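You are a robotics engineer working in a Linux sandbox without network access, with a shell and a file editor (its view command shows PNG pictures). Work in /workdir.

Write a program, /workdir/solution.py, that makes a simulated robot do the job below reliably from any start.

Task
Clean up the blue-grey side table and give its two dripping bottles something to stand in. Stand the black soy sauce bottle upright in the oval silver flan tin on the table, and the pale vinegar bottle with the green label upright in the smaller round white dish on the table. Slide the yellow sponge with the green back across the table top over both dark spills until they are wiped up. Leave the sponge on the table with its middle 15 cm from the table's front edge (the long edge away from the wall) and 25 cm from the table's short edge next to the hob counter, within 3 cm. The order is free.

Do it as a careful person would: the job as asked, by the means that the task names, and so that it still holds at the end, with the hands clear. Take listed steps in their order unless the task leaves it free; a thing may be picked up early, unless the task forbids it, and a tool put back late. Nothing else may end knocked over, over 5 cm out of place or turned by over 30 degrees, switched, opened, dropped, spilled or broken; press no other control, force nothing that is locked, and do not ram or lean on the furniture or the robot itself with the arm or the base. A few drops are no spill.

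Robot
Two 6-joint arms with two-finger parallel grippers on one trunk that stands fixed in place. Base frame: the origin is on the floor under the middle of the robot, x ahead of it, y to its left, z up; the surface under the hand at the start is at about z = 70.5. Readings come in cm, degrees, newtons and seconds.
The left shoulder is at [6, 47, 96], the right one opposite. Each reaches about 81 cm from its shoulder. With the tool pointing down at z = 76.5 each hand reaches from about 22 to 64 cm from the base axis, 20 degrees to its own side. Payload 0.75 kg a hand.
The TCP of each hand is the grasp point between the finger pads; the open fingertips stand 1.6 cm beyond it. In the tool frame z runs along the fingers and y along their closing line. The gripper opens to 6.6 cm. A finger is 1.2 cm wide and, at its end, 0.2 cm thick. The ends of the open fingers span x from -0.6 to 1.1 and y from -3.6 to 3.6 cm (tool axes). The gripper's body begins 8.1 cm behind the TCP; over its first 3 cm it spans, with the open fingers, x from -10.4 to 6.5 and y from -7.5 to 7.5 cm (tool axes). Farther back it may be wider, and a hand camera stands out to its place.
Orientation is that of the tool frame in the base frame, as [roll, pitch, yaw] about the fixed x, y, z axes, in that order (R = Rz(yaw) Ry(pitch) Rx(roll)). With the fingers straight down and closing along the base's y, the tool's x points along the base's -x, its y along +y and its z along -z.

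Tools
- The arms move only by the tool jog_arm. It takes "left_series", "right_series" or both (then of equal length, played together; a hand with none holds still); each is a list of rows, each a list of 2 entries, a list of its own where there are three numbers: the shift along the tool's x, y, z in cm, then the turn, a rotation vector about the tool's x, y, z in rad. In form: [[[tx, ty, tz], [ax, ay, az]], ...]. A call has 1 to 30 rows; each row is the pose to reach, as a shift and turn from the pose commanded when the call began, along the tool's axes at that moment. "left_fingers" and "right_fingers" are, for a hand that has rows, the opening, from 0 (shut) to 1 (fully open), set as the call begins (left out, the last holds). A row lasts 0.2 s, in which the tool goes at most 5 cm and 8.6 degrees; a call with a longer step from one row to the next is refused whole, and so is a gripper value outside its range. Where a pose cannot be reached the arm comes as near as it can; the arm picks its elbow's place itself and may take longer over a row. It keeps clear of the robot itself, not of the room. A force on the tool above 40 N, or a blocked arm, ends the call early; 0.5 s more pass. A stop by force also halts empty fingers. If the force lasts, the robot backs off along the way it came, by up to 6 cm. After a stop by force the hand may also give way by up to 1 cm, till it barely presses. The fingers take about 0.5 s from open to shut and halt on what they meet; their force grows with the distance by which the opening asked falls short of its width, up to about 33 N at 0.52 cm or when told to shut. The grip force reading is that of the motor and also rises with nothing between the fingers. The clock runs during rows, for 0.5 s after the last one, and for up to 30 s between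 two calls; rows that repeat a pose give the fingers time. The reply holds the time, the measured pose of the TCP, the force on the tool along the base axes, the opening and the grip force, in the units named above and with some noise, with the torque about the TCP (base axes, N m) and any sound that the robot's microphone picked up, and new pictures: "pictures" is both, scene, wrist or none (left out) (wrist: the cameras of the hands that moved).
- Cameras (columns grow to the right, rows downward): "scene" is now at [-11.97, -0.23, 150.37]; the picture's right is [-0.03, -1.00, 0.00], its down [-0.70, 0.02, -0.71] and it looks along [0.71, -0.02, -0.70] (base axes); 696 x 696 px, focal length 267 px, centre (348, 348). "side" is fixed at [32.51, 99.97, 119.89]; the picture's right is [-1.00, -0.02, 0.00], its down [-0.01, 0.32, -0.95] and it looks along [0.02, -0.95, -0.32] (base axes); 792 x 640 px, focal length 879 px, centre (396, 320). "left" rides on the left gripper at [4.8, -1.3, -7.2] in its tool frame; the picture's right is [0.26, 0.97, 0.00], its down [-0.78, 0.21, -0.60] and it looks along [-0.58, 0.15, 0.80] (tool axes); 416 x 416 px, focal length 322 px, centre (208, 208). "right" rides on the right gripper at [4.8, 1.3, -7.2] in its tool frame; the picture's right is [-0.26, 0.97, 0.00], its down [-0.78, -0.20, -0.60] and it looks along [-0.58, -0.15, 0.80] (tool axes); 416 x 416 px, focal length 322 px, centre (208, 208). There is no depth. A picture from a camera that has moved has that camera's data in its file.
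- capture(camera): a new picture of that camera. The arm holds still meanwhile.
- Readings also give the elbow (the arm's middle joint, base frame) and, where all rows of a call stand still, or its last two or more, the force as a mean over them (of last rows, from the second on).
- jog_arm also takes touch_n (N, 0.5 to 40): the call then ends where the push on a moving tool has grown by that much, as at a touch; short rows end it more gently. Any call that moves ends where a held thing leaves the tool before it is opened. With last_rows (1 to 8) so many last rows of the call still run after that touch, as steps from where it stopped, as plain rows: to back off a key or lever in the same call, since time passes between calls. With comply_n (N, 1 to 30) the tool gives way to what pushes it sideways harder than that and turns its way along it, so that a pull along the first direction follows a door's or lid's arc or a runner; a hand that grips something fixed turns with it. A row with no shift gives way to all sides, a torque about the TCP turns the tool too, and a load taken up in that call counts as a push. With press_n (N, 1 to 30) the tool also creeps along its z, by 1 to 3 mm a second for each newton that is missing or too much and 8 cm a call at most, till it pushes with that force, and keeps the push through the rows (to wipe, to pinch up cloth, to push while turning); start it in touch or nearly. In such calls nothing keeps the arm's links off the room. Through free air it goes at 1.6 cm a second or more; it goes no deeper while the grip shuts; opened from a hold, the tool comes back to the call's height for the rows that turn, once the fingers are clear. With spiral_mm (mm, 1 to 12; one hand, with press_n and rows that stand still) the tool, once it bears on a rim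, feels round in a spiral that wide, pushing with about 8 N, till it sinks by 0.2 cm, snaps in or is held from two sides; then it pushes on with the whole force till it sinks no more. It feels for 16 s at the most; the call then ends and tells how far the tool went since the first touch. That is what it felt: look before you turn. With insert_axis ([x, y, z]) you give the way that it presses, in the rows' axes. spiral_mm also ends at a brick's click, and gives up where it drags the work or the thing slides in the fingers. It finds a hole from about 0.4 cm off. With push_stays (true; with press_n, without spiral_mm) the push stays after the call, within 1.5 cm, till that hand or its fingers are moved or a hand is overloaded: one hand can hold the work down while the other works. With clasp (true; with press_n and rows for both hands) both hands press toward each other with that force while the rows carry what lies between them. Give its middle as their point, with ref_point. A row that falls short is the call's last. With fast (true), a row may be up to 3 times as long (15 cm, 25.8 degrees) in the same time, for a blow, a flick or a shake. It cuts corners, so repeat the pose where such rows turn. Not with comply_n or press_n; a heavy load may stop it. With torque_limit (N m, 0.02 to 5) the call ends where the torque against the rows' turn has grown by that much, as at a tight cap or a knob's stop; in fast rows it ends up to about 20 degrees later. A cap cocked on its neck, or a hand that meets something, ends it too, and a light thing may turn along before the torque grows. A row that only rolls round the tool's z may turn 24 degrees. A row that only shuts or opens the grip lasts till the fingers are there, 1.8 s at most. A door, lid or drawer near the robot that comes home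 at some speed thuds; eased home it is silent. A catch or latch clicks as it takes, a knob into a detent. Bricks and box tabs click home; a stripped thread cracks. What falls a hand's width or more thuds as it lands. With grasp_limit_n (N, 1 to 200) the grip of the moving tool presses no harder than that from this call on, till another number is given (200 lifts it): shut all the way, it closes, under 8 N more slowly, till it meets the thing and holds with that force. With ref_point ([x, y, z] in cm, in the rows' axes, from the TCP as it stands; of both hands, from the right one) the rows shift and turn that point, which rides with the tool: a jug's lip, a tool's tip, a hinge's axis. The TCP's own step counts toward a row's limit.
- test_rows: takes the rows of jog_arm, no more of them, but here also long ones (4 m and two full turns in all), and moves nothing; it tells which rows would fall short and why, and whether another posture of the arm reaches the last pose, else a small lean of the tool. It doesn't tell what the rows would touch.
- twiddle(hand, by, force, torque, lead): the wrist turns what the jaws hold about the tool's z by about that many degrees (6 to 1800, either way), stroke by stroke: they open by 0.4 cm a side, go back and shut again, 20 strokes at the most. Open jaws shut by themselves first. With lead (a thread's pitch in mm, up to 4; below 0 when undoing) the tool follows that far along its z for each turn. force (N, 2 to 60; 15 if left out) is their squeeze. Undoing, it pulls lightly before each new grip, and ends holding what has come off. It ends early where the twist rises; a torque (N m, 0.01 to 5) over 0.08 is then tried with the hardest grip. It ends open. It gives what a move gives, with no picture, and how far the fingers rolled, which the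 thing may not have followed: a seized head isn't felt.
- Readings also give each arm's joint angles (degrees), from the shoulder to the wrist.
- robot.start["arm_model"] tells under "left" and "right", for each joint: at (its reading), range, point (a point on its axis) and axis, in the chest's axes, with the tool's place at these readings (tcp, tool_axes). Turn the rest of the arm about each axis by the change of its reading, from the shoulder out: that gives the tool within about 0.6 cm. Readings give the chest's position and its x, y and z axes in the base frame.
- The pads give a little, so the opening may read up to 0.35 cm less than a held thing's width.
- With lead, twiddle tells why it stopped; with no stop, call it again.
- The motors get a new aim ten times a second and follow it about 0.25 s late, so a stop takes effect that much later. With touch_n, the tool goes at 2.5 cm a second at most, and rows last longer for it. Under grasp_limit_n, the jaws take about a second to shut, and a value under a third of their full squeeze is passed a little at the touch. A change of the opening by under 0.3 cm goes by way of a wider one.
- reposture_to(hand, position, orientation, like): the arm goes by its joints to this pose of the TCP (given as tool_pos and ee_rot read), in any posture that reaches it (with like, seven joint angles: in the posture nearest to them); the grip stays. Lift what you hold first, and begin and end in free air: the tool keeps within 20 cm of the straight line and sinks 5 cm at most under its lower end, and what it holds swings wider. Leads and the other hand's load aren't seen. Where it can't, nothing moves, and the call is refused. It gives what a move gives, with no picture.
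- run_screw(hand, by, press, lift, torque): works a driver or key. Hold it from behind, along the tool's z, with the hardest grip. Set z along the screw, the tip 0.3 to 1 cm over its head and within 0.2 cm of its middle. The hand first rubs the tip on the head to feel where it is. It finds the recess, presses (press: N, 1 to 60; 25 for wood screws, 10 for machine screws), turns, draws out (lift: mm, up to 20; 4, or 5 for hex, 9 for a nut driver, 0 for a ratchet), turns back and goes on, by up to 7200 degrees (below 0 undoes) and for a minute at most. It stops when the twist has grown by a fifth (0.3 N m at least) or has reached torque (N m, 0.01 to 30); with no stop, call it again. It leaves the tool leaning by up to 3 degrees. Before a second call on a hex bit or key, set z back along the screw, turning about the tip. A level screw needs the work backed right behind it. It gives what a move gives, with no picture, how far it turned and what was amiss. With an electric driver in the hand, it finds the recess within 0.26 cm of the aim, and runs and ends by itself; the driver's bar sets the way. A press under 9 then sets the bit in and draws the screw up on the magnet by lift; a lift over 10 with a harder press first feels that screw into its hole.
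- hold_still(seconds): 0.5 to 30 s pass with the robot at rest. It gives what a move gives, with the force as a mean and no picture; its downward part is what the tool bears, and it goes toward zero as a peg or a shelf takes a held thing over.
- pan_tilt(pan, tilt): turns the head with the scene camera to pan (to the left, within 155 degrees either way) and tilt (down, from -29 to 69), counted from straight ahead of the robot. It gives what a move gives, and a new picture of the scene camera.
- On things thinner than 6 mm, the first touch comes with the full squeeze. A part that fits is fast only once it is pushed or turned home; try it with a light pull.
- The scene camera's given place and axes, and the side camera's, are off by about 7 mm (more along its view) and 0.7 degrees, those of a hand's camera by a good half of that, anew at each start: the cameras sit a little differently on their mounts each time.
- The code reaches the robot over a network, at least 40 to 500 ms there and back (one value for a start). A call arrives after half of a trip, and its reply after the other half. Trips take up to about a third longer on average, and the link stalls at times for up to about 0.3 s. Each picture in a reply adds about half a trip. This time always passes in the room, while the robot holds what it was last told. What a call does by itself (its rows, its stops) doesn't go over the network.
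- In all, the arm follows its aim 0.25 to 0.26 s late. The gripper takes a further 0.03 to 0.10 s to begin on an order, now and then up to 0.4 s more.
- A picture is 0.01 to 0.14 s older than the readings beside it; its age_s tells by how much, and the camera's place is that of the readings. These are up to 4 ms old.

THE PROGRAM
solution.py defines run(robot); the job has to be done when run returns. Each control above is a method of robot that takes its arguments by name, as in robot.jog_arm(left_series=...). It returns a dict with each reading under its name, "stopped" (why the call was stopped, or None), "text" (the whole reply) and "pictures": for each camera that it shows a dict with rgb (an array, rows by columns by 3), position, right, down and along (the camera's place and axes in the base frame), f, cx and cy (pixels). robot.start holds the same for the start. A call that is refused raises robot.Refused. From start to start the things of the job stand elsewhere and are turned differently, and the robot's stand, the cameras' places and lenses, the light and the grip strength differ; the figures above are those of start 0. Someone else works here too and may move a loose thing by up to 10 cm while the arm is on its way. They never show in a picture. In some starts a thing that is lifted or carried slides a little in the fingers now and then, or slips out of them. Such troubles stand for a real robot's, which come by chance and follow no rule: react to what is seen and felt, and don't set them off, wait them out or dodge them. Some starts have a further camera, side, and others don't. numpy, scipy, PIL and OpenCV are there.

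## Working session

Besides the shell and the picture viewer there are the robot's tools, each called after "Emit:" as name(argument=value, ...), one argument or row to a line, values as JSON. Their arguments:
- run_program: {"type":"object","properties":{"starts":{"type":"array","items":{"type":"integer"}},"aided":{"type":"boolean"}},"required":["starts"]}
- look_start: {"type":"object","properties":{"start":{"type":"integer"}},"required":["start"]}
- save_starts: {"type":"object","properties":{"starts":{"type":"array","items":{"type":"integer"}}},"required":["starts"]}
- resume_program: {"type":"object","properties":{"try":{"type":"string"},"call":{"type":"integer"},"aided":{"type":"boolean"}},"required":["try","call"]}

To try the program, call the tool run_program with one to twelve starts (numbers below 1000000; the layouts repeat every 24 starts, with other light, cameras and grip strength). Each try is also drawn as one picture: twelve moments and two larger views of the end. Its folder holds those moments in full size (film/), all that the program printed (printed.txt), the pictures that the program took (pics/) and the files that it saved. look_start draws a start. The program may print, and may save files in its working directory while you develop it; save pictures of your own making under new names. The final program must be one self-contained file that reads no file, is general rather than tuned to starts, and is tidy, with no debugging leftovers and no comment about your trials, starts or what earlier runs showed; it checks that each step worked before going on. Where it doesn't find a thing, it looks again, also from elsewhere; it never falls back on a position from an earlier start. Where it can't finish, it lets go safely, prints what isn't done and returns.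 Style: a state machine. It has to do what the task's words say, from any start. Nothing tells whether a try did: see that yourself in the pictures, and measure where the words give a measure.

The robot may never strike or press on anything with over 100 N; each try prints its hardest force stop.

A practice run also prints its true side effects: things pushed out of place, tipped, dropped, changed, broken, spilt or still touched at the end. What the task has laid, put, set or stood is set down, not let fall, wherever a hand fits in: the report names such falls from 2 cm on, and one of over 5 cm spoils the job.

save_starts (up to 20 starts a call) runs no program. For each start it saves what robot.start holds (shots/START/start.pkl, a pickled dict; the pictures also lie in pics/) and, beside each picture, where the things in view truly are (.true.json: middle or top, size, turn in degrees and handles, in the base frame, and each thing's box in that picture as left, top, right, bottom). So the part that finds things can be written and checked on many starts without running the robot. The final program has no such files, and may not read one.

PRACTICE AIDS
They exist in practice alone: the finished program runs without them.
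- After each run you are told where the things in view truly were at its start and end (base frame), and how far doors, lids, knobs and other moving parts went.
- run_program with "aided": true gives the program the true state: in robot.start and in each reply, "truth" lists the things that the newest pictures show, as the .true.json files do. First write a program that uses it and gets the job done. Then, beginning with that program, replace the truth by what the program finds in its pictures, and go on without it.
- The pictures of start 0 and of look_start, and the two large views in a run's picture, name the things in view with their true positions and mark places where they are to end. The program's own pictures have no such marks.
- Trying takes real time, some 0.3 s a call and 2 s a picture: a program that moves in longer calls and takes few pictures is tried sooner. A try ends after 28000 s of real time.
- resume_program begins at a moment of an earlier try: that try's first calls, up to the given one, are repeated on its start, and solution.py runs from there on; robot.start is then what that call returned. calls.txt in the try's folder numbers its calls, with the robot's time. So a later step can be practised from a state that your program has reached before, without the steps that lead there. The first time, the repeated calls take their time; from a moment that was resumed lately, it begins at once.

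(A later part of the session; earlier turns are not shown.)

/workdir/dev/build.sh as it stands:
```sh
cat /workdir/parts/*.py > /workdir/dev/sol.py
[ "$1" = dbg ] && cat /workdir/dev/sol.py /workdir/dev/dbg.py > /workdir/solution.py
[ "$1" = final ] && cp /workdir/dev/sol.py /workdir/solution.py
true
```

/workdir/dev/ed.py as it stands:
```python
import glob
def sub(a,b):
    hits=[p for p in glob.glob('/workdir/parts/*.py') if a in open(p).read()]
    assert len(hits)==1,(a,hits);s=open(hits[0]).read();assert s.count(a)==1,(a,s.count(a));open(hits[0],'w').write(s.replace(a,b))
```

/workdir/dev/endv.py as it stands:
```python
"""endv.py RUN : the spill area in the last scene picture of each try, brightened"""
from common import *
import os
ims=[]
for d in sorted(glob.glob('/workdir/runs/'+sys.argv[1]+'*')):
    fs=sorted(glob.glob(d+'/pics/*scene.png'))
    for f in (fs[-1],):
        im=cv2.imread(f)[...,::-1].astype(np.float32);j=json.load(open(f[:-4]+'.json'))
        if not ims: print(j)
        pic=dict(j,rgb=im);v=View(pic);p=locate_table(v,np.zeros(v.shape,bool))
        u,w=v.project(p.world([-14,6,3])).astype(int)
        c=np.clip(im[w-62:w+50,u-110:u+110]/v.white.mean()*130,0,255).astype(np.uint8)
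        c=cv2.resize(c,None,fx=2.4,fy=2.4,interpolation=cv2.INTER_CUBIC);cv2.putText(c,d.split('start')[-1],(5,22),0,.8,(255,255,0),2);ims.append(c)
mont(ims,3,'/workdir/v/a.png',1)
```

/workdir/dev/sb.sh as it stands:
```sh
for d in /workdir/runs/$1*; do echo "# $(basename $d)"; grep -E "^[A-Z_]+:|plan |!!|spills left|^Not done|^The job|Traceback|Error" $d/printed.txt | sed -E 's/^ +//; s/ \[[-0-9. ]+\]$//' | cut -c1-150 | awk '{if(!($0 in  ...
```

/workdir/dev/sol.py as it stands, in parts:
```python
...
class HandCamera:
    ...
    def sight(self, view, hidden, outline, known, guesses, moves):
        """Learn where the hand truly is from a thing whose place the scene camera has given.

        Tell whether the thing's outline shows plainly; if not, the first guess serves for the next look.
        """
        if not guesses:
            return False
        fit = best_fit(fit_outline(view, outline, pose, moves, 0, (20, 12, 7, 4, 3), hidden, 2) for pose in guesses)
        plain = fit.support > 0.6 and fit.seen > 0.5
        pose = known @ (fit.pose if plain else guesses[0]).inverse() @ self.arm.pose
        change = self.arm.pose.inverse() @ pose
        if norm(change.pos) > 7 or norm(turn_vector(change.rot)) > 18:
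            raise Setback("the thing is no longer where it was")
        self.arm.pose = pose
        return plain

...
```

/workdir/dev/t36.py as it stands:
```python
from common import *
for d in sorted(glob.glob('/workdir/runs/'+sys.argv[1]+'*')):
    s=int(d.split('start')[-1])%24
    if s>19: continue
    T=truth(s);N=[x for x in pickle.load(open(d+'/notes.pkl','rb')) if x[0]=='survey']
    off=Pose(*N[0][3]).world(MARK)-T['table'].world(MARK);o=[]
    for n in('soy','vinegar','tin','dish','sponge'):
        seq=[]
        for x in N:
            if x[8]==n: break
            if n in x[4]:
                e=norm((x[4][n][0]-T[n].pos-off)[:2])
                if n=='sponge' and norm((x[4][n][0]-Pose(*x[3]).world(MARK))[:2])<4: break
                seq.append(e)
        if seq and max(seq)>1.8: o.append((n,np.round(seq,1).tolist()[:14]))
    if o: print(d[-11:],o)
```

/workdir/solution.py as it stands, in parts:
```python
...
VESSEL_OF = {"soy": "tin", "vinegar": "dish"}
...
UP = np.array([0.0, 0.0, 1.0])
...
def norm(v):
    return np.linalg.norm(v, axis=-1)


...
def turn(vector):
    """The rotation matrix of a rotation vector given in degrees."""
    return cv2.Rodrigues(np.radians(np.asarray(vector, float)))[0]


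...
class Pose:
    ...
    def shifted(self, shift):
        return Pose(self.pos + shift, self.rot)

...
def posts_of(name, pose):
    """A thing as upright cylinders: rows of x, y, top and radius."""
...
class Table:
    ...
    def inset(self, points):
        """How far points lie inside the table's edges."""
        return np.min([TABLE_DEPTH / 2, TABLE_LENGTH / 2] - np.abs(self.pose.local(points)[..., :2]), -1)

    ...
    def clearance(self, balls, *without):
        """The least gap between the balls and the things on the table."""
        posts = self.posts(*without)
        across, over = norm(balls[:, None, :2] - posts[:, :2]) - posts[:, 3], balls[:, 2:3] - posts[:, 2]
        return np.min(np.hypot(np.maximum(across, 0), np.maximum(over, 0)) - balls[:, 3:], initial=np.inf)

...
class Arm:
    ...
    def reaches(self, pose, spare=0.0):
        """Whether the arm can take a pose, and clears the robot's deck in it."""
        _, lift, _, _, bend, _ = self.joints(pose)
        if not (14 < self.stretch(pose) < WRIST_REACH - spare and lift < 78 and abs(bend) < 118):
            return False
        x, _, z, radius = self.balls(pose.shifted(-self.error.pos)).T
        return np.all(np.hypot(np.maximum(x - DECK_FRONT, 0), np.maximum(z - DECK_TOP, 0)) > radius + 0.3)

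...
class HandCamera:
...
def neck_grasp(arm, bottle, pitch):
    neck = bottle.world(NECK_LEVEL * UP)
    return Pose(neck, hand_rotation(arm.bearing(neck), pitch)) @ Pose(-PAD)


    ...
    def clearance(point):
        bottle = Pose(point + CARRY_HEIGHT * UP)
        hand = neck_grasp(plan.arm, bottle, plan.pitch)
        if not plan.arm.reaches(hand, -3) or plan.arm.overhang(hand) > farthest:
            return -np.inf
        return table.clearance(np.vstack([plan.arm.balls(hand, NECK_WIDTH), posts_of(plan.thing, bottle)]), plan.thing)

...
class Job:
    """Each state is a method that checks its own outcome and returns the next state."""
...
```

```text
                                                                                                                                                                                                                                                                                                                                                                                                                                                                                                                                                                                                                                                                                                                                                                                                                                                                                                                                                                                                                                                                                                                                                                                                                                                                                                                                                                                                                                                                                                                                                                                                                                                                                                                                                                                                  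                                                                                                                                                                                                                                                                                                                                                                                                                                                                                                                                                                                                                                                                                                                                                                                  
real 691 cpu 8

start 50: the program ran to its end; ended at 159 s after 91 calls; force stops 0; side effects: none; picture: runs/011_start50/film.png
truly, at the start (base frame, cm): soy sauce bottle middle [43.5, 1.1, 81.5], turned -141.0 degrees; flan mould middle [56.6, 7.6, 72.3], turned 6.0 degrees; cane vinegar bottle middle [27.8, -29.9, 81.5], turned -29.0 degrees; dipping dish middle [46.3, -17.3, 71.7], turned 154.0 degrees; sponge middle [45.9, 23.7, 72.1]; side table top top [53.0, 0.0, 70.5], turned 180.0 degrees; fish sauce bottle middle [60.0, -30.0, 80.0], turned 180.0 degrees
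truly, at the end (base frame, cm): soy sauce bottle middle [56.8, 7.3, 81.9], turned -129.0 degrees; flan mould middle [56.6, 7.4, 72.3], turned 6.0 degrees; cane vinegar bottle middle [46.0, -16.7, 82.6], turned -28.0 degrees; dipping dish middle [46.0, -16.9, 71.7], turned 155.0 degrees; sponge middle [36.7, 30.1, 72.1]; side table top top [53.0, 0.0, 70.5], turned 180.0 degrees; fish sauce bottle middle [60.0, -30.0, 80.0], turned 180.0 degrees
                                                                                                                                                                                                                                                                                                                                                                                                                                                                                                                                                                                                                                                                                                                                                                                                                                                                                                                                                                                                                                                                                                                                                                                                                                                                                                                                                                                                                                                                                                                                                                                                                                                                                                                                                                                                                                                                                                                                                                                                                           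                                                                                                                                                                                                                                                                                                                                                                                                                                                                                                                                                         
real 642 cpu 7

start 52: the program ran to its end; ended at 159 s after 99 calls; force stops 0; side effects: none; picture: runs/011_start52/film.png
truly, at the start (base frame, cm): soy sauce bottle middle [31.4, -7.8, 81.5], turned -81.0 degrees; flan mould middle [48.5, 5.0, 72.3], turned -109.0 degrees; cane vinegar bottle middle [41.6, -20.1, 81.5], turned -166.0 degrees; dipping dish middle [58.2, -9.0, 71.7], turned -5.0 degrees; sponge middle [47.7, 24.7, 72.1]; side table top top [58.0, 0.0, 70.5], turned -180.0 degrees; fish sauce bottle middle [65.0, -30.0, 80.0], turned -180.0 degrees
truly, at the end (base frame, cm): soy sauce bottle middle [48.6, 5.0, 81.9], turned -62.0 degrees; flan mould middle [48.5, 5.0, 72.3], turned -109.0 degrees; cane vinegar bottle middle [58.0, -8.9, 82.6], turned -166.0 degrees; dipping dish middle [57.8, -8.8, 71.7], turned -5.0 degrees; sponge middle [41.4, 30.1, 72.1]; side table top top [58.0, 0.0, 70.5], turned -180.0 degrees
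                                                                                                                                                                                                                                                                                                                                                                                                                                                                                                                                                                                                                                                                                                                                                                                                                                                                                                                                                                                                                                                                                                                                                                                                                                                                                                                                                                                                                                                                                                                                                                                                                                                                                                                                                                                                                                                                                                                                                                                                                                                                                                                                                                                                                                                                                                                                                                                                                                                                                                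                                                                                    
real 640 cpu 8

start 54: the program ran to its end; ended at 186 s after 114 calls; force stops 0; side effects: none; picture: runs/011_start54/film.png
truly, at the start (base frame, cm): soy sauce bottle middle [31.5, -0.7, 81.5], turned -98.0 degrees; flan mould middle [55.2, 3.7, 72.3], turned -134.0 degrees; cane vinegar bottle middle [35.5, -30.6, 81.5], turned 118.0 degrees; dipping dish middle [54.9, -19.6, 71.7], turned 130.0 degrees; sponge middle [47.5, 29.4, 72.1]; side table top top [58.0, 0.0, 70.5], turned 180.0 degrees; fish sauce bottle middle [65.0, -30.0, 80.0], turned 180.0 degrees
truly, at the end (base frame, cm): soy sauce bottle middle [55.0, 3.2, 81.9], turned -74.0 degrees; flan mould middle [55.2, 3.7, 72.3], turned -134.0 degrees; cane vinegar bottle middle [55.1, -19.5, 82.6], turned 119.0 degrees; dipping dish middle [55.0, -19.5, 71.7], turned 130.0 degrees; sponge middle [42.0, 30.3, 72.1]; side table top top [58.0, 0.0, 70.5], turned 180.0 degrees
                                                                                                                                                                                                                                                                                                                                                                                                                                                                                                                                                                                                                                                                                                                                                                                                                                                                                                                                                                                                                                                                                                                                                                                                                                                                                                                                                                  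                                                                                                                                                                                                                                                                                                                                                                                                                                                                                                                                                                                                                                                                                                                                                                                                                                                                                                                                                                                                                                                                                                                                                                                                                  
real 748 cpu 9

start 55: the program ran to its end; ended at 141 s after 95 calls; force stops 0; side effects: none; picture: runs/011_start55/film.png
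truly, at the start (base frame, cm): soy sauce bottle middle [32.9, -18.0, 81.5], turned -112.0 degrees; flan mould middle [53.6, -7.3, 72.3], turned 86.0 degrees; cane vinegar bottle middle [32.2, -33.1, 81.5], turned 15.0 degrees; dipping dish middle [41.8, -32.8, 71.7], turned 82.0 degrees; sponge middle [48.8, 11.1, 72.1]; side table top top [58.0, -10.0, 70.5], turned 180.0 degrees; fish sauce bottle middle [65.0, -40.0, 80.0], turned 180.0 degrees
truly, at the end (base frame, cm): soy sauce bottle middle [53.4, -7.4, 81.9], turned -119.0 degrees; flan mould middle [53.5, -7.3, 72.3], turned 86.0 degrees; cane vinegar bottle middle [42.0, -32.9, 82.6], turned 9.0 degrees; dipping dish middle [41.8, -32.9, 71.7], turned 83.0 degrees; sponge middle [42.7, 19.9, 72.1]; side table top top [58.0, -10.0, 70.5], turned 180.0 degrees
                                                                                                                                                                                                                                                                                                                                                                                                                                                                                                                                                                                                                                                                                                                                                                                                                                                                                                                                                                                                                                                                                                                                                                                                                                                                                                                                                                                                                                                                                                                                                                                                                  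                                                                                                                                                                                                                                                                                                                                                                                                                                                                                                                                                                                                                                                                                                                                                                                                                                                                                                                                                                  
real 644 cpu 8

start 61: the program ran to its end; ended at 169 s after 106 calls; force stops 0; side effects: none; picture: runs/011_start61/film.png
truly, at the start (base frame, cm): soy sauce bottle middle [44.8, -7.3, 81.5], turned -86.0 degrees; flan mould middle [56.9, -10.2, 72.3], turned -94.0 degrees; cane vinegar bottle middle [36.6, -24.4, 81.5], turned 14.0 degrees; dipping dish middle [59.4, -29.9, 71.7], turned -28.0 degrees; sponge middle [54.1, 17.5, 72.1]; fish sauce bottle middle [65.0, -40.0, 80.0], turned 180.0 degrees
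truly, at the end (base frame, cm): soy sauce bottle middle [56.7, -10.0, 81.9], turned -95.0 degrees; flan mould middle [56.9, -10.2, 72.3], turned -94.0 degrees; cane vinegar bottle middle [59.3, -29.9, 82.6], turned -7.0 degrees; dipping dish middle [59.0, -29.8, 71.7], turned -29.0 degrees; sponge middle [42.5, 20.0, 72.1]
                                                                                                                                                                                                                                                                                                                                                                                                                                                                                                                                                                                                                                                                                                                                                                                                                                                                                                                                                                                                                                                                                                                                                                                                                                                                                                                                                                                                                                                                                                                                                                                                                                                                                                                                                                                                                                                                                                                                                                                                                                                                                                                                                       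                                                                                                                                                                                                                                                                                                                                                                                                                             
real 738 cpu 8

start 86: the program ran to its end; ended at 170 s after 115 calls; force stops 0; side effects: none; picture: runs/011_start86/film.png
truly, at the start (base frame, cm): soy sauce bottle middle [37.1, -9.1, 81.5], turned 86.0 degrees; flan mould middle [57.7, -3.4, 72.3], turned 48.0 degrees; cane vinegar bottle middle [38.7, -28.9, 81.5], turned 1.0 degrees; dipping dish middle [56.1, -21.4, 71.7], turned 36.0 degrees; sponge middle [50.6, 16.1, 72.1]; side table top top [58.0, -5.0, 70.5], turned 180.0 degrees; utensil caddy middle [75.0, 30.0, 79.0], turned 180.0 degrees
truly, at the end (base frame, cm): soy sauce bottle middle [58.0, -3.4, 81.9], turned 74.0 degrees; flan mould middle [57.7, -3.4, 72.3], turned 48.0 degrees; cane vinegar bottle middle [56.4, -21.1, 82.6], turned -1.0 degrees; dipping dish middle [56.4, -21.1, 71.7], turned 35.0 degrees; sponge middle [42.0, 25.0, 72.1]; side table top top [58.0, -5.0, 70.5], turned 180.0 degrees
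                                                                                                                                                                                                                                                                                                                                                                                                                                                                                                                                                                                                                                                                                                                                                                                                                                                                                                                                                                                                                                                                                                                                                                                                                                                                                                                                                                                                                                                                                                                                                                                                                                                                                                                                                                                                                                                                                                                                                                                                                                                                                                                                                                                                                                                                                                                                                                                                                                                                                                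                                                                                    
real 734 cpu 9

start 66: the program ran to its end; ended at 166 s after 114 calls; force stops 0; side effects: none; picture: runs/011_start66/film.png
truly, at the start (base frame, cm): soy sauce bottle middle [25.8, -0.7, 81.5], turned 64.0 degrees; flan mould middle [51.7, 0.9, 72.3], turned 10.0 degrees; cane vinegar bottle middle [27.7, -10.3, 81.5], turned -176.0 degrees; dipping dish middle [47.4, -16.4, 71.7], turned -132.0 degrees; sponge middle [50.3, 18.2, 72.1]; side table top top [53.0, 0.0, 70.5], turned -180.0 degrees; utensil caddy middle [70.0, 35.0, 79.0], turned -180.0 degrees
truly, at the end (base frame, cm): soy sauce bottle middle [51.6, 0.7, 81.9], turned 86.0 degrees; flan mould middle [51.7, 0.9, 72.3], turned 11.0 degrees; cane vinegar bottle middle [47.4, -16.2, 82.5], turned 163.0 degrees; dipping dish middle [47.3, -16.3, 71.7], turned -133.0 degrees; sponge middle [36.9, 30.2, 72.1]; fish sauce bottle middle [60.0, -30.0, 80.0], turned -180.0 degrees
                                                                                                                                                                                                                                                                                                                                                                                                                                                                                                                                                                                                                                                                                                                                                                                                                                                                                                                                                                                                                                                                                                                                                                                                                                                                                                                                                               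                                                                                                                                                                                                                                                                                                                                                                                                                                                                                                                                                                                                                                                                                                                                                                                                                                                                                                                                                                                                                                                                                                                                                                                                                     
real 748 cpu 9

start 67: the program ran to its end; ended at 162 s after 95 calls; force stops 0; side effects: none; picture: runs/011_start67/film.png
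truly, at the start (base frame, cm): soy sauce bottle middle [30.5, -10.1, 81.5], turned -121.0 degrees; flan mould middle [47.9, -1.4, 72.3], turned 53.0 degrees; cane vinegar bottle middle [39.0, -27.6, 81.5], turned 153.0 degrees; dipping dish middle [50.1, -24.0, 71.7], turned 129.0 degrees; sponge middle [48.1, 22.9, 72.1]; side table top top [53.0, -5.0, 70.5], turned 180.0 degrees
truly, at the end (base frame, cm): soy sauce bottle middle [47.6, -1.5, 81.9], turned -128.0 degrees; flan mould middle [47.9, -1.4, 72.3], turned 53.0 degrees; cane vinegar bottle middle [49.9, -23.6, 82.6], turned 151.0 degrees; dipping dish middle [50.0, -23.7, 71.7], turned 129.0 degrees; sponge middle [36.2, 24.9, 72.1]; side table top top [53.0, -5.0, 70.5], turned 180.0 degrees; fish sauce bottle middle [60.0, -35.0, 80.0], turned 180.0 degrees
                                                                                                                                                                                                                                                                                                                                                                                                                                                                                                                                                                                                                                                                                                                                                                                                                                                                                                                                                                                                                                                                                                                                                                                                                                                                                                                                                                                                                                                                                                                                                                                                               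                                                                                                                                                                                                                                                                                                                                                                                                                                                                                                                                                                                                                                                                                                                                                                                                                                                                                                                                                                     
real 713 cpu 7
```

```bash
cd /workdir; sh dev/sb.sh 011; cd dev; python t36.py 011; python endv.py 011 >/dev/null; grep -A14 "== place_sponge" ../runs/011_start108/printed.txt | sed -E 's/caddy \[[^]]*\]//; s/spare bottle \[[^]]*\]//' | cut -c1-230
```

```text
# 011_start108
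  plan soy right 18
  plan sponge left 90
  spills left 1 film [0.22, 0.1]
  spills left 0 film [0.02, 0.03]
  plan vinegar right 48
  The job is done.
# 011_start50
  plan soy left 40
  plan sponge left 90
  spills left 1 film [0.16, 0.05]
  spills left 0 film [0.02, 0.04]
  plan vinegar right 48
  The job is done.
# 011_start52
  plan sponge left 90
  spills left 1 film [0.12, 0.02]
  spills left 0 film [0.04, 0.02]
  plan soy left 48
  plan vinegar right 32
  The job is done.
# 011_start54
  plan soy left 32 x2
  CARRY_BOTTLE: the left arm was stopped: stopped in row 13 (left hand): the held thing left the tool; the commanded pose is now the measured one
  plan sponge left 90
  spills left 1 film [0.14, 0.04]
  spills left 0 film [0.03, 0.02]
  plan vinegar right 48
  The job is done.
# 011_start55
  plan sponge left 90
  spills left 1 film [0.2, 0.07]
  spills left 0 film [0.01, 0.04]
  plan soy right 40
  plan vinegar right 48
  The job is done.
# 011_start61
  plan soy right 48
  plan sponge left 90 x2
  spills left 1 film [0.16, 0.06]
  spills left 0 film [0.01, 0.03]
  plan vinegar right 48
  The job is done.
# 011_start63
  plan soy right 40
  plan sponge left 90
  spills left 1 film [0.17, 0.1]
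  spills left 0 film [0.04, 0.01]
  plan vinegar right 48
  The job is done.
# 011_start66
  plan soy left 32
  plan sponge left 90
  spills left 1 film [0.15, 0.06]
  spills left 0 film [0.01, 0.03]
  plan vinegar right 48 x2
  TAKE_BOTTLE: the right arm was stopped: stopped in row 6 (right hand): the held thing left the tool; the commanded pose is now the measured one
  The job is done.
# 011_start67
  plan soy right 48
  plan sponge left 90
  spills left 1 film [0.16, 0.03]
  spills left 0 film [0.03, 0.03]
  plan vinegar right 48
  The job is done.
# 011_start72
  plan sponge left 90
  spills left 1 film [0.2, 0.06]
  spills left 0 film [0.03, 0.03]
  plan soy right 25
  plan vinegar right 40
  The job is done.
# 011_start80
  plan soy left 10
  plan sponge left 90
  spills left 1 film [0.1, 0.02]
  spills left 0 film [0.01, 0.04]
  plan vinegar right 48
  The job is done.
# 011_start86
  plan soy right 18 x2
  TAKE_BOTTLE: the right arm was stopped: stopped in row 6 (right hand): the held thing left the tool; the commanded pose is now the measured one
  plan sponge left 90
  spills left 1 film [0.18, 0.06]
  spills left 0 film [0.01, 0.04]
  plan vinegar right 48
  The job is done.
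011_start67 [('dish', [1.9, 1.9, 1.9, 1.9, 2.0, 2.0, 2.0, 2.0, 2.0, 2.0, 1.9, 1.9, 1.9, 1.9])]
== place_sponge 74 t 125.9 real 581
   75 l t 128.5 at [48.62 21.31 74.63] miss [0.51 0.39 0.43] [-0.1 -0.8  0.5] F [-13.1, 12.3, 8.1] w 5.01 0.4 j [-0.4 52.   0.3]
      true sponge []
   77 l t 130.4 at [47.96 20.92 74.44] miss [0.45 0.42 0.24] [-0.2 -0.6  0.5] F [1.1, 3.8, 2.4] w 5.01 0.2 j [-0.3 51.2  0.3]
      true sponge []
   79 l t 132.8 at [47.93 20.9  78.46] miss [-0.03 -0.03 -0.02] [-0.6  0.1  0. ] F [-1.6, 1.3, -9.3] w 4.99 0.0 j [ 0.4 55.9 -0.3]
== look 79 t 132.8 real 613
   80 l t 138.1 at [ 30.8   38.22 107.53] miss [-0.02  0.06  0.16] [ 0.1 -0.5 -0.3] F [11.4, -5.5, 5.3] w 4.99 0.1 j [-0.3 92.2 -0.2]
   81 grip 1 6.6 0.0 [ 30.45  38.22 107.66]
   82 survey  dish [ 58.3 -34.6] soy [ 68.1 -15.5] z0.4 lean 0.4  sponge [48.8 22.3] 61 tin [ 67.7 -15.7] 135 vinegar [ 44.7 -33.8] z0.0 lean 0.8 {'tin': 1.0, 'dish': 0.77} mark [47.4 21.3] []
== choose 82 t 139.7 real 630
   plan vinegar right 48 [ 58.29 -34.62  70.5 ]
== take_bottle 82 t 139.7 real 630
   83 r t 142.7 at [ 37.54 -36.47 102.41] miss [-0.06 -0.01 -0.09] [-0.4 -0.   0.2] F [10.0, 4.6, 5.3] w 6.6 0.0 j [-0.5 48.1  0.1]
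   84 survey  dish [ 58.3 -34.6] soy [ 68.2 -15.5] z0.4 lean 0.4  sponge [48.8 22.3] 61 tin [ 67.7 -15.7] 135 vinegar [ 44.6 -33.9] z0.0 lean 0.7 {'tin': 1.0, 'dish': 0.77} mark [47.4 21.3] []
```

View /workdir/v/a.png

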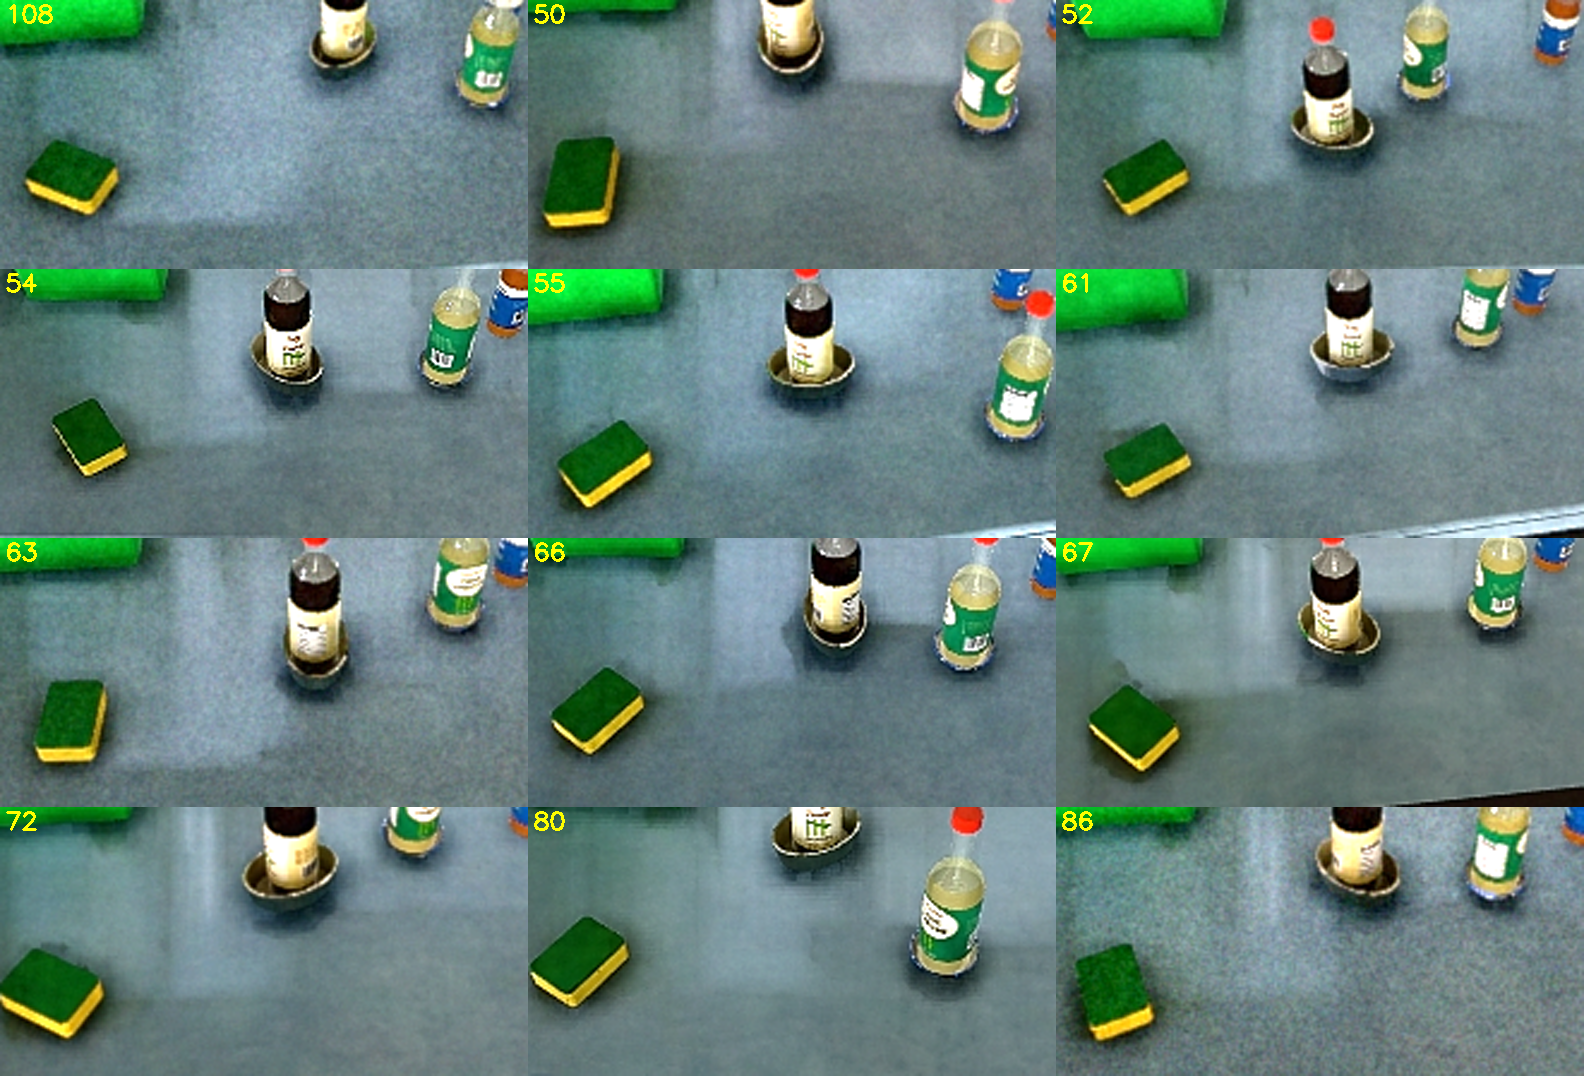

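```bash
cd /workdir/dev && cat > /tmp/e.py <<'E'
import sys;sys.path.insert(0,'/workdir/dev')
from ed import sub
sub('norm(self.things["sponge"].pos - self.mark) < 1.7','norm(self.things["sponge"].pos - self.mark) < 1.4')
E
python /tmp/e.py; cat > fake.py <<'E'

_run=run
def run(robot):
    rng=np.random.default_rng(int(abs(robot.start['pictures']['scene']['f'])*10));done=set()
    def elsewhere(tb,n,ok):
        for _ in range(200):
            q=tb.things[n].shifted(turn(rng.uniform(0,360)*UP)[:,0]*rng.uniform(3,10));b=posts_of(n,q);b[:,2]=70.5
            if tb.inset(q.pos)>6 and tb.clearance(b,n)>2 and ok(q):
                print('FAKE: belief of',n,'shifted by',(q.pos-tb.things[n].pos)[:2]);tb.things[n]=q;return
    ap=Job.approach
    def approach(j,pose):
        n=j.plan.thing
        if n not in done: done.add(n);elsewhere(j.table,n,lambda q:True)
        return ap(j,pose)
    Job.approach=approach
    wb=Job.watch_bottle
    def watch_bottle(j):
        r=wb(j);v=VESSEL_OF[j.plan.thing]
        if v not in done and v in j.table.things:
            done.add(v);elsewhere(j.table,v,lambda q:j.plan.arm.reaches(neck_grasp(j.plan.arm,Pose(q.pos+4.5*UP),j.plan.pitch)))
        return r
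    Job.watch_bottle=watch_bottle
    _run(robot)
E
sh build.sh dbg; cat fake.py >> ../solution.py; for d in ../runs/01[01]*; do echo -n "$(basename $d | cut -c10-) "; grep survey $d/printed.txt | tail -1 | sed -E 's/.*sponge \[ *([-0-9.]+) +([-0-9.]+) *\].*mark \[ *([-0-9.]+) +([-0-9.]+) *\].*/\1 \2 \3 \4/' | awk '{printf "(%.1f,%.1f); ",$1-$3,$2-$4}'; done
```

```text
27 (0.3,-0.1); 32 (0.0,0.3); 41 (-0.2,0.3); 48 (0.0,0.1); 49 (-0.1,0.1); 53 (0.3,-0.3); 58 (-0.1,0.0); 59 (0.9,0.5); 64 (-0.7,-1.2); 65 (0.1,0.1); 81 (0.0,-0.2); 84 (-0.2,-0.4); 108 (1.4,1.0); 50 (-0.1,0.3); 52 (-0.3,0.2); 54 (0.3,0.3); 55 (0.4,-0.1); 61 (0.2,0.0); 63 (-0.3,-0.8); 66 (-0.1,0.5); 67 (0.1,0.1); 72 (0.2,0.1); 80 (0.4,0.6); 86 (0.1,-0.2); 
```

Emit:
run_program(
  starts=[73,74,75,76,77,78,79,82],
  aided=true,
)

```text
start 73: the program ran to its end; ended at 226 s after 119 calls; force stops 0; side effects: none; picture: runs/012_start73/film.png
truly, at the start (base frame, cm): soy sauce bottle middle [36.8, -5.0, 81.5], turned -128.0 degrees; flan mould middle [61.1, -5.3, 72.3], turned -9.0 degrees; cane vinegar bottle middle [41.0, -28.7, 81.5], turned -37.0 degrees; dipping dish middle [55.4, -22.8, 71.7], turned -102.0 degrees; sponge middle [54.1, 8.9, 72.1]; side table top top [63.0, -5.0, 70.5], turned 180.0 degrees
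truly, at the end (base frame, cm): soy sauce bottle middle [60.9, -5.9, 81.9], turned -145.0 degrees; flan mould middle [61.0, -5.7, 72.3], turned -9.0 degrees; cane vinegar bottle middle [55.6, -23.1, 82.5], turned -41.0 degrees; dipping dish middle [55.4, -23.2, 71.7], turned -104.0 degrees; sponge middle [47.0, 24.4, 72.1]; side table top top [63.0, -5.0, 70.5], turned 180.0 degrees
                                                                                                                                                                                                                                                                                                                                                                                                                                                                                                                                                                                                                                                                                                                                                                                                                                                                                                                                                                                                                                                                                                                                                                                                                                                                                                                                                                                                                                                                                                                                                                                                                                                                                                                                                                                                                                                                                                                                                                                                                                                                                          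                                                                                                                                                                                                                                                                                                                                                                                                                                                                                         
real 819 cpu 12

start 74: the program ran to its end; ended at 205 s after 115 calls; force stops 0; side effects: none; picture: runs/012_start74/film.png
truly, at the start (base frame, cm): soy sauce bottle middle [43.5, 1.1, 81.5], turned -141.0 degrees; flan mould middle [56.6, 7.6, 72.3], turned 6.0 degrees; cane vinegar bottle middle [27.8, -29.9, 81.5], turned -29.0 degrees; dipping dish middle [46.3, -17.3, 71.7], turned 154.0 degrees; sponge middle [45.9, 23.7, 72.1]
truly, at the end (base frame, cm): soy sauce bottle middle [56.3, 7.2, 81.9], turned -128.0 degrees; flan mould middle [56.7, 7.2, 72.3], turned 7.0 degrees; cane vinegar bottle middle [46.2, -17.0, 82.6], turned -30.0 degrees; dipping dish middle [46.1, -17.0, 71.7], turned 154.0 degrees; sponge middle [37.4, 30.0, 72.1]; side table top top [53.0, 0.0, 70.5], turned 180.0 degrees; fish sauce bottle middle [60.0, -30.0, 80.0], turned 180.0 degrees
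                                                                                                                                                                                                                                                                                                                                                                                                                                                                                                                                                                                                                                                                                                                                                                                                                                                                                                                                                                                                                                                                                                                                                                                                                                                                                                                                                                                                                                                                                                                                                                                                                                                                                                                                                                                                                                                                                                                                                                                                                                                                                                                                                                                                                                                                                                                                                                                                                                                                                                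                                                                                   
real 757 cpu 12

start 75: the program ran to its end; ended at 179 s after 111 calls; force stops 0; side effects: none; picture: runs/012_start75/film.png
truly, at the start (base frame, cm): soy sauce bottle middle [38.0, -6.0, 81.5], turned -34.0 degrees; flan mould middle [60.3, 7.5, 72.3], turned -98.0 degrees; cane vinegar bottle middle [41.5, -23.5, 81.5], turned 129.0 degrees; dipping dish middle [48.5, -5.0, 71.7], turned -171.0 degrees; sponge middle [58.5, 23.6, 72.1]; side table top top [58.0, 0.0, 70.5], turned 180.0 degrees; fish sauce bottle middle [65.0, -30.0, 80.0], turned 180.0 degrees; utensil caddy middle [75.0, 35.0, 79.0], turned 180.0 degrees
truly, at the end (base frame, cm): soy sauce bottle middle [60.4, 7.1, 81.9], turned -12.0 degrees; flan mould middle [60.3, 7.5, 72.3], turned -98.0 degrees; cane vinegar bottle middle [48.4, -4.9, 82.6], turned 140.0 degrees; dipping dish middle [48.3, -5.0, 71.7], turned -172.0 degrees; sponge middle [42.0, 29.8, 72.1]; side table top top [58.0, 0.0, 70.5], turned 180.0 degrees
                                                                                                                                                                                                                                                                                                                                                                                                                                                                                                                                                                                                                                                                                                                                                                                                                                                                                                                                                                                                                                                                                                                                                                                                                                                                                                      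                                                                                                                                                                                                                                                                                                                                                                                                                                                                                                                                                                                                                                                                                                                                                                                                                                                                                                                                                                                                                                                                                                                                                                                                                                                                             
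real 668 cpu 11

start 76: the program ran to its end; ended at 187 s after 112 calls; force stops 0; side effects: none; picture: runs/012_start76/film.png
truly, at the start (base frame, cm): soy sauce bottle middle [31.4, -7.8, 81.5], turned -81.0 degrees; flan mould middle [48.5, 5.0, 72.3], turned -109.0 degrees; cane vinegar bottle middle [41.6, -20.1, 81.5], turned -166.0 degrees; dipping dish middle [58.2, -9.0, 71.7], turned -5.0 degrees; sponge middle [47.7, 24.7, 72.1]; side table top top [58.0, 0.0, 70.5], turned 180.0 degrees
truly, at the end (base frame, cm): soy sauce bottle middle [48.6, 5.0, 81.9], turned -61.0 degrees; flan mould middle [48.5, 4.9, 72.3], turned -109.0 degrees; cane vinegar bottle middle [58.2, -9.0, 82.6], turned -168.0 degrees; dipping dish middle [58.1, -8.9, 71.7], turned -5.0 degrees; sponge middle [42.5, 30.2, 72.1]; side table top top [58.0, 0.0, 70.5], turned 180.0 degrees
                                                                                                                                                                                                                                                                                                                                                                                                                                                                                                                                                                                                                                                                                                                                                                                                                                                                                                                                                                                                                                                                                                                                                                                                                                                                                                                                                                                                                                                                                                                             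                                                                                                                                                                                                                                                                                                                                                                                                                                                                                                                                                                                                                                                                                                                                                                                                                                                                                                                                                                                                                                                      
real 603 cpu 11

start 77: the program ran to its end; ended at 199 s after 126 calls; force stops 0; side effects: none; picture: runs/012_start77/film.png
truly, at the start (base frame, cm): soy sauce bottle middle [31.7, -9.1, 81.5], turned 105.0 degrees; flan mould middle [51.8, -9.7, 72.3], turned -55.0 degrees; cane vinegar bottle middle [40.5, -41.2, 81.5], turned 70.0 degrees; dipping dish middle [62.6, -28.9, 71.7], turned -73.0 degrees; sponge middle [51.4, 10.1, 72.1]; side table top top [58.0, -10.0, 70.5], turned 180.0 degrees; fish sauce bottle middle [65.0, -40.0, 80.0], turned 180.0 degrees
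truly, at the end (base frame, cm): soy sauce bottle middle [51.7, -9.6, 81.9], turned 90.0 degrees; flan mould middle [51.8, -9.7, 72.3], turned -55.0 degrees; cane vinegar bottle middle [62.8, -28.9, 82.5], turned 83.0 degrees; dipping dish middle [62.8, -28.9, 71.7], turned -72.0 degrees; sponge middle [40.7, 19.0, 72.1]; side table top top [58.0, -10.0, 70.5], turned 180.0 degrees
                                                                                                                                                                                                                                                                                                                                                                                                                                                                                                                                                                                                                                                                                                                                                                                                                                                                                                                                                                                                                                                                                                                                                                                                                                                                                                                                                                                                                                                                                                                                                                                                                                                                                                                                                                                                                                                                                                                                                                                                                                                                                            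                                                                                                                                                                                                                                                                                                                                                                                                                                                                                       
real 731 cpu 12

start 78: the program ran to its end; ended at 168 s after 110 calls; force stops 0; side effects: none; picture: runs/012_start78/film.png
truly, at the start (base frame, cm): soy sauce bottle middle [31.5, -0.7, 81.5], turned -98.0 degrees; flan mould middle [55.2, 3.7, 72.3], turned -134.0 degrees; cane vinegar bottle middle [35.5, -30.6, 81.5], turned 118.0 degrees; dipping dish middle [54.9, -19.6, 71.7], turned 130.0 degrees; sponge middle [47.5, 29.4, 72.1]; side table top top [58.0, 0.0, 70.5], turned 180.0 degrees
truly, at the end (base frame, cm): soy sauce bottle middle [55.1, 3.7, 81.9], turned -77.0 degrees; flan mould middle [55.2, 3.7, 72.3], turned -134.0 degrees; cane vinegar bottle middle [55.1, -19.8, 82.6], turned 116.0 degrees; dipping dish middle [54.8, -19.7, 71.7], turned 130.0 degrees; sponge middle [41.8, 30.2, 72.1]; side table top top [58.0, 0.0, 70.5], turned 180.0 degrees
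                                                                                                                                                                                                                                                                                                                                                                                                                                                                                                                                                                                                                                                                                                                                                                                                                                                                                                                                                                                                                                                                                                                                                                                                                                                                                                                                                                                                                                                                                                                                                                                                                                                                                                                                                                                                                                                                                                                                                                                                                                                                                                                                                                                                                                                                                                                                                                                                                                                                                                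                                                                                   
real 602 cpu 11

start 79: the program ran to its end; ended at 164 s after 106 calls; force stops 0; side effects: none; picture: runs/012_start79/film.png
truly, at the start (base frame, cm): soy sauce bottle middle [32.9, -18.0, 81.5], turned -112.0 degrees; flan mould middle [53.6, -7.3, 72.3], turned 86.0 degrees; cane vinegar bottle middle [32.2, -33.1, 81.5], turned 15.0 degrees; dipping dish middle [41.8, -32.8, 71.7], turned 82.0 degrees; sponge middle [48.8, 11.1, 72.1]; side table top top [58.0, -10.0, 70.5], turned 180.0 degrees; fish sauce bottle middle [65.0, -40.0, 80.0], turned 180.0 degrees
truly, at the end (base frame, cm): soy sauce bottle middle [53.6, -7.0, 81.9], turned -119.0 degrees; flan mould middle [53.6, -7.3, 72.3], turned 86.0 degrees; cane vinegar bottle middle [41.9, -32.8, 82.6], turned 10.0 degrees; dipping dish middle [41.7, -33.0, 71.7], turned 82.0 degrees; sponge middle [42.7, 20.5, 72.1]; side table top top [58.0, -10.0, 70.5], turned 180.0 degrees
                                                                                                                                                                                                                                                                                                                                                                                                                                                                                                                                                                                                                                                                                                                                                                                                                                                                                                                                                                                                                                                                                                                                                                                                                                                                                                                                                                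                                                                                                                                                                                                                                                                                                                                                                                                                                                                                                                                                                                                                                                                                                                                                                                                                                                                                                                                                                                                                                                                                                                                                                                                                   
real 567 cpu 11

start 82: the program ran to its end; ended at 174 s after 112 calls; force stops 0; side effects: none; picture: runs/012_start82/film.png
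truly, at the start (base frame, cm): soy sauce bottle middle [29.1, -8.4, 81.5], turned 19.0 degrees; flan mould middle [59.5, 2.4, 72.3], turned 25.0 degrees; cane vinegar bottle middle [29.7, -26.9, 81.5], turned 5.0 degrees; dipping dish middle [47.4, -15.3, 71.7], turned 153.0 degrees; sponge middle [41.6, 1.5, 72.1]; side table top top [53.0, -5.0, 70.5], turned 180.0 degrees; utensil caddy middle [70.0, 30.0, 79.0], turned 180.0 degrees
truly, at the end (base frame, cm): soy sauce bottle middle [58.5, 2.2, 81.9], turned 45.0 degrees; flan mould middle [59.4, 2.5, 72.3], turned 25.0 degrees; cane vinegar bottle middle [47.3, -15.0, 82.6], turned 3.0 degrees; dipping dish middle [47.2, -15.1, 71.7], turned 154.0 degrees; sponge middle [36.9, 25.6, 72.1]; side table top top [53.0, -5.0, 70.5], turned 180.0 degrees; fish sauce bottle middle [60.0, -35.0, 80.0], turned 180.0 degrees
                                                                                                                                                                                                                                                                                                                                                                                                                                                                                                                                                                                                                                                                                                                                                                                                                                                                                                                                                                                                                                                                                                                                                                                                                                                                                                                                                                                                                                                                                                                                                             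                                                                                                                                                                                                                                                                                                                                                                                                                                                                                                                                                                                                                                                                                                                                                                                                                                                                                                                                                                                                                      
real 662 cpu 11
```

```bash
cd /workdir && sh dev/build.sh final; for d in runs/012*; do echo "# $d"; grep -E "^[A-Z_]+:|^Not done|^The job" $d/printed.txt | sed -E 's/FAKE: belief of/FAKE/; s/shifted by //; s/no longer where it was/moved/' | cut -c1-110 | tr '\n' ';'; echo; done; awk '/== carry_bottle/{p=1} /== look/{if(p)exit} p' runs/012_start82/printed.txt | grep -vE "fit |survey" | cut -c1-170
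```

```text
# runs/012_start73
FAKE soy [ 8.31 -4.54];TAKE_BOTTLE: moved: soy;FAKE tin [-8.73  3.74];FAKE sponge [-5.7  -6.09];PRESS_SPONGE: moved: sponge;FAKE vinegar [-0.62 -7.  ];TAKE_BOTTLE: moved: vinegar;FAKE dish [-5.14 -0.54];The job is done.;
# runs/012_start74
FAKE soy [-3.41 -0.75];TAKE_BOTTLE: moved: soy;FAKE tin [-2.09 -2.71];FAKE sponge [ 9.58 -2.12];PRESS_SPONGE: moved: sponge;FAKE vinegar [ 1.52 -6.78];TAKE_BOTTLE: moved: vinegar;FAKE dish [0.54 9.25];The job is done.;
# runs/012_start75
FAKE soy [-2.84 -3.48];TAKE_BOTTLE: moved: soy;FAKE tin [-3.72 -3.54];FAKE sponge [-9.09  0.58];PRESS_SPONGE: moved: sponge;FAKE vinegar [-3.73 -4.78];TAKE_BOTTLE: moved: vinegar;FAKE dish [ 3.89 -0.8 ];The job is done.;
# runs/012_start76
FAKE sponge [-2.03 -2.52];PRESS_SPONGE: moved: sponge;FAKE soy [4.6  0.54];TAKE_BOTTLE: moved: soy;FAKE tin [-5.59  1.52];FAKE vinegar [-0.99 -3.96];TAKE_BOTTLE: moved: vinegar;FAKE dish [-1.23 -8.13];The job is done.;
# runs/012_start77
FAKE soy [ 3.32 -3.84];TAKE_BOTTLE: moved: soy;FAKE tin [-5.47 -7.2 ];FAKE sponge [2.8  1.87];PRESS_SPONGE: moved: sponge;FAKE vinegar [ 2.04 -3.02];TAKE_BOTTLE: moved: vinegar;TAKE_BOTTLE: the right arm was stopped: stopped in row 6 (right hand): the held thing left the tool; the comma;FAKE dish [6.21 0.58];The job is done.;
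# runs/012_start78
FAKE soy [9.26 0.33];TAKE_BOTTLE: moved: soy;FAKE tin [3.74 2.82];FAKE sponge [-6.59 -1.98];PRESS_SPONGE: moved: sponge;FAKE vinegar [0.91 8.97];TAKE_BOTTLE: moved: vinegar;FAKE dish [ 2.11 -4.14];The job is done.;
# runs/012_start79
FAKE sponge [4.19 1.52];PRESS_SPONGE: moved: sponge;FAKE soy [ 4.2 -3.5];TAKE_BOTTLE: moved: soy;FAKE tin [-4.14 -2.75];FAKE vinegar [ 4.46 -7.88];TAKE_BOTTLE: moved: vinegar;FAKE dish [5.19 2.66];The job is done.;
# runs/012_start82
FAKE soy [2.53 9.37];TAKE_BOTTLE: moved: soy;FAKE tin [-3.86 -2.85];FAKE sponge [-4.11  7.99];PRESS_SPONGE: moved: sponge;FAKE vinegar [-1.05  7.31];TAKE_BOTTLE: moved: vinegar;FAKE dish [-0.72 -4.07];The job is done.;
== carry_bottle 22 t 36.0 real 121
      cap in hand [-0.38 -0.13 -0.75] foot [28.94 -8.43  4.55]
FAKE: belief of tin shifted by [-3.86 -2.85]
   25 l t 41.0 at [54.15  1.83 95.84] miss [0.02 0.03 0.01] [-0.3 -0.1 -0.1] F [-12.1, 11.3, -0.9] w 2.55 33.0 j [ -0.4 -30.4  -5.8]
      cap in hand [-0.31 -0.13 -0.79] foot [53.53  2.19  4.31]
   28 l t 43.4 at [59.72  1.25 96.01] miss [-0.07 -0.01  0.12] [-0.4  0.4  0.1] F [-15.5, 14.4, -0.9] w 2.55 32.7 j [  0.1 -23.2  -5.4]
      cap in hand [-0.31 -0.13 -0.79] foot [58.95  1.51  4.53]
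   31 l t 45.1 at [60.64  1.88 96.35] miss [ 0.01 -0.13  0.45] [ 0.  -1.  -0.2] F [6.2, -6.4, -3.2] w 2.55 33.3 j [ -0.2 -25.2  -7.2]
      cap in hand [-0.21 -0.13 -0.88] foot [60.3   2.4   4.73]
== stand_bottle 33 t 45.1 real 163
   34 l t 46.8 at [60.74  1.86 95.43] miss [ 0.03 -0.   -0.01] [-0.3  0.2  0.2] F [-8.9, 7.2, 0.5] w 2.55 32.7 j [  0.1 -25.1  -6.4]
   35 l t 48.0 at [60.75  1.94 94.58] miss [ 0.04  0.08 -0.06] [ 0.3 -0.2  0.3] F [3.4, -1.9, 1.7] w 2.55 33.4 j [  0.5 -26.   -7.4]
   36 l t 49.2 at [60.68  1.85 93.91] miss [-0.03 -0.01  0.07] [ 0.  -0.2  0. ] F [-6.8, 5.9, 1.8] w 2.55 33.0 j [ -0.5 -27.1  -6.3]
   37 l t 50.5 at [60.72  1.85 93.13] miss [ 0.   -0.01  0.1 ] [-0.1 -0.1  0. ] F [-10.3, 9.9, 3.5] w 2.55 33.1 j [ -0.5 -28.   -6.1]
   38 l t 51.9 at [60.75  1.95 92.05] miss [ 0.04  0.09 -0.19] [0.  0.2 0.3] F [-11.6, 11.7, 1.6] w 2.55 33.5 j [ -0.2 -28.9  -6.2]
   39 l t 53.2 at [60.78  1.94 91.62] miss [0.07 0.08 0.18] [ 0.2 -0.4  0.5] F [-11.7, 11.7, 3.2] w 2.51 32.9 j [  0.1 -29.8  -6.9]
   40 l t 54.6 at [60.92  1.84 91.58] miss [ 0.2  -0.02  0.94] [-0.2 -1.2  0.5] F [-11.4, 11.5, 6.3] w 2.51 33.3 j [  0.4 -30.8  -7.3]
      cap in hand [-0.39 -0.12 -0.78] foot [60.72  2.09  0.16]
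   42 grip 1 6.57 0.0 [60.88  1.79 91.55]
```

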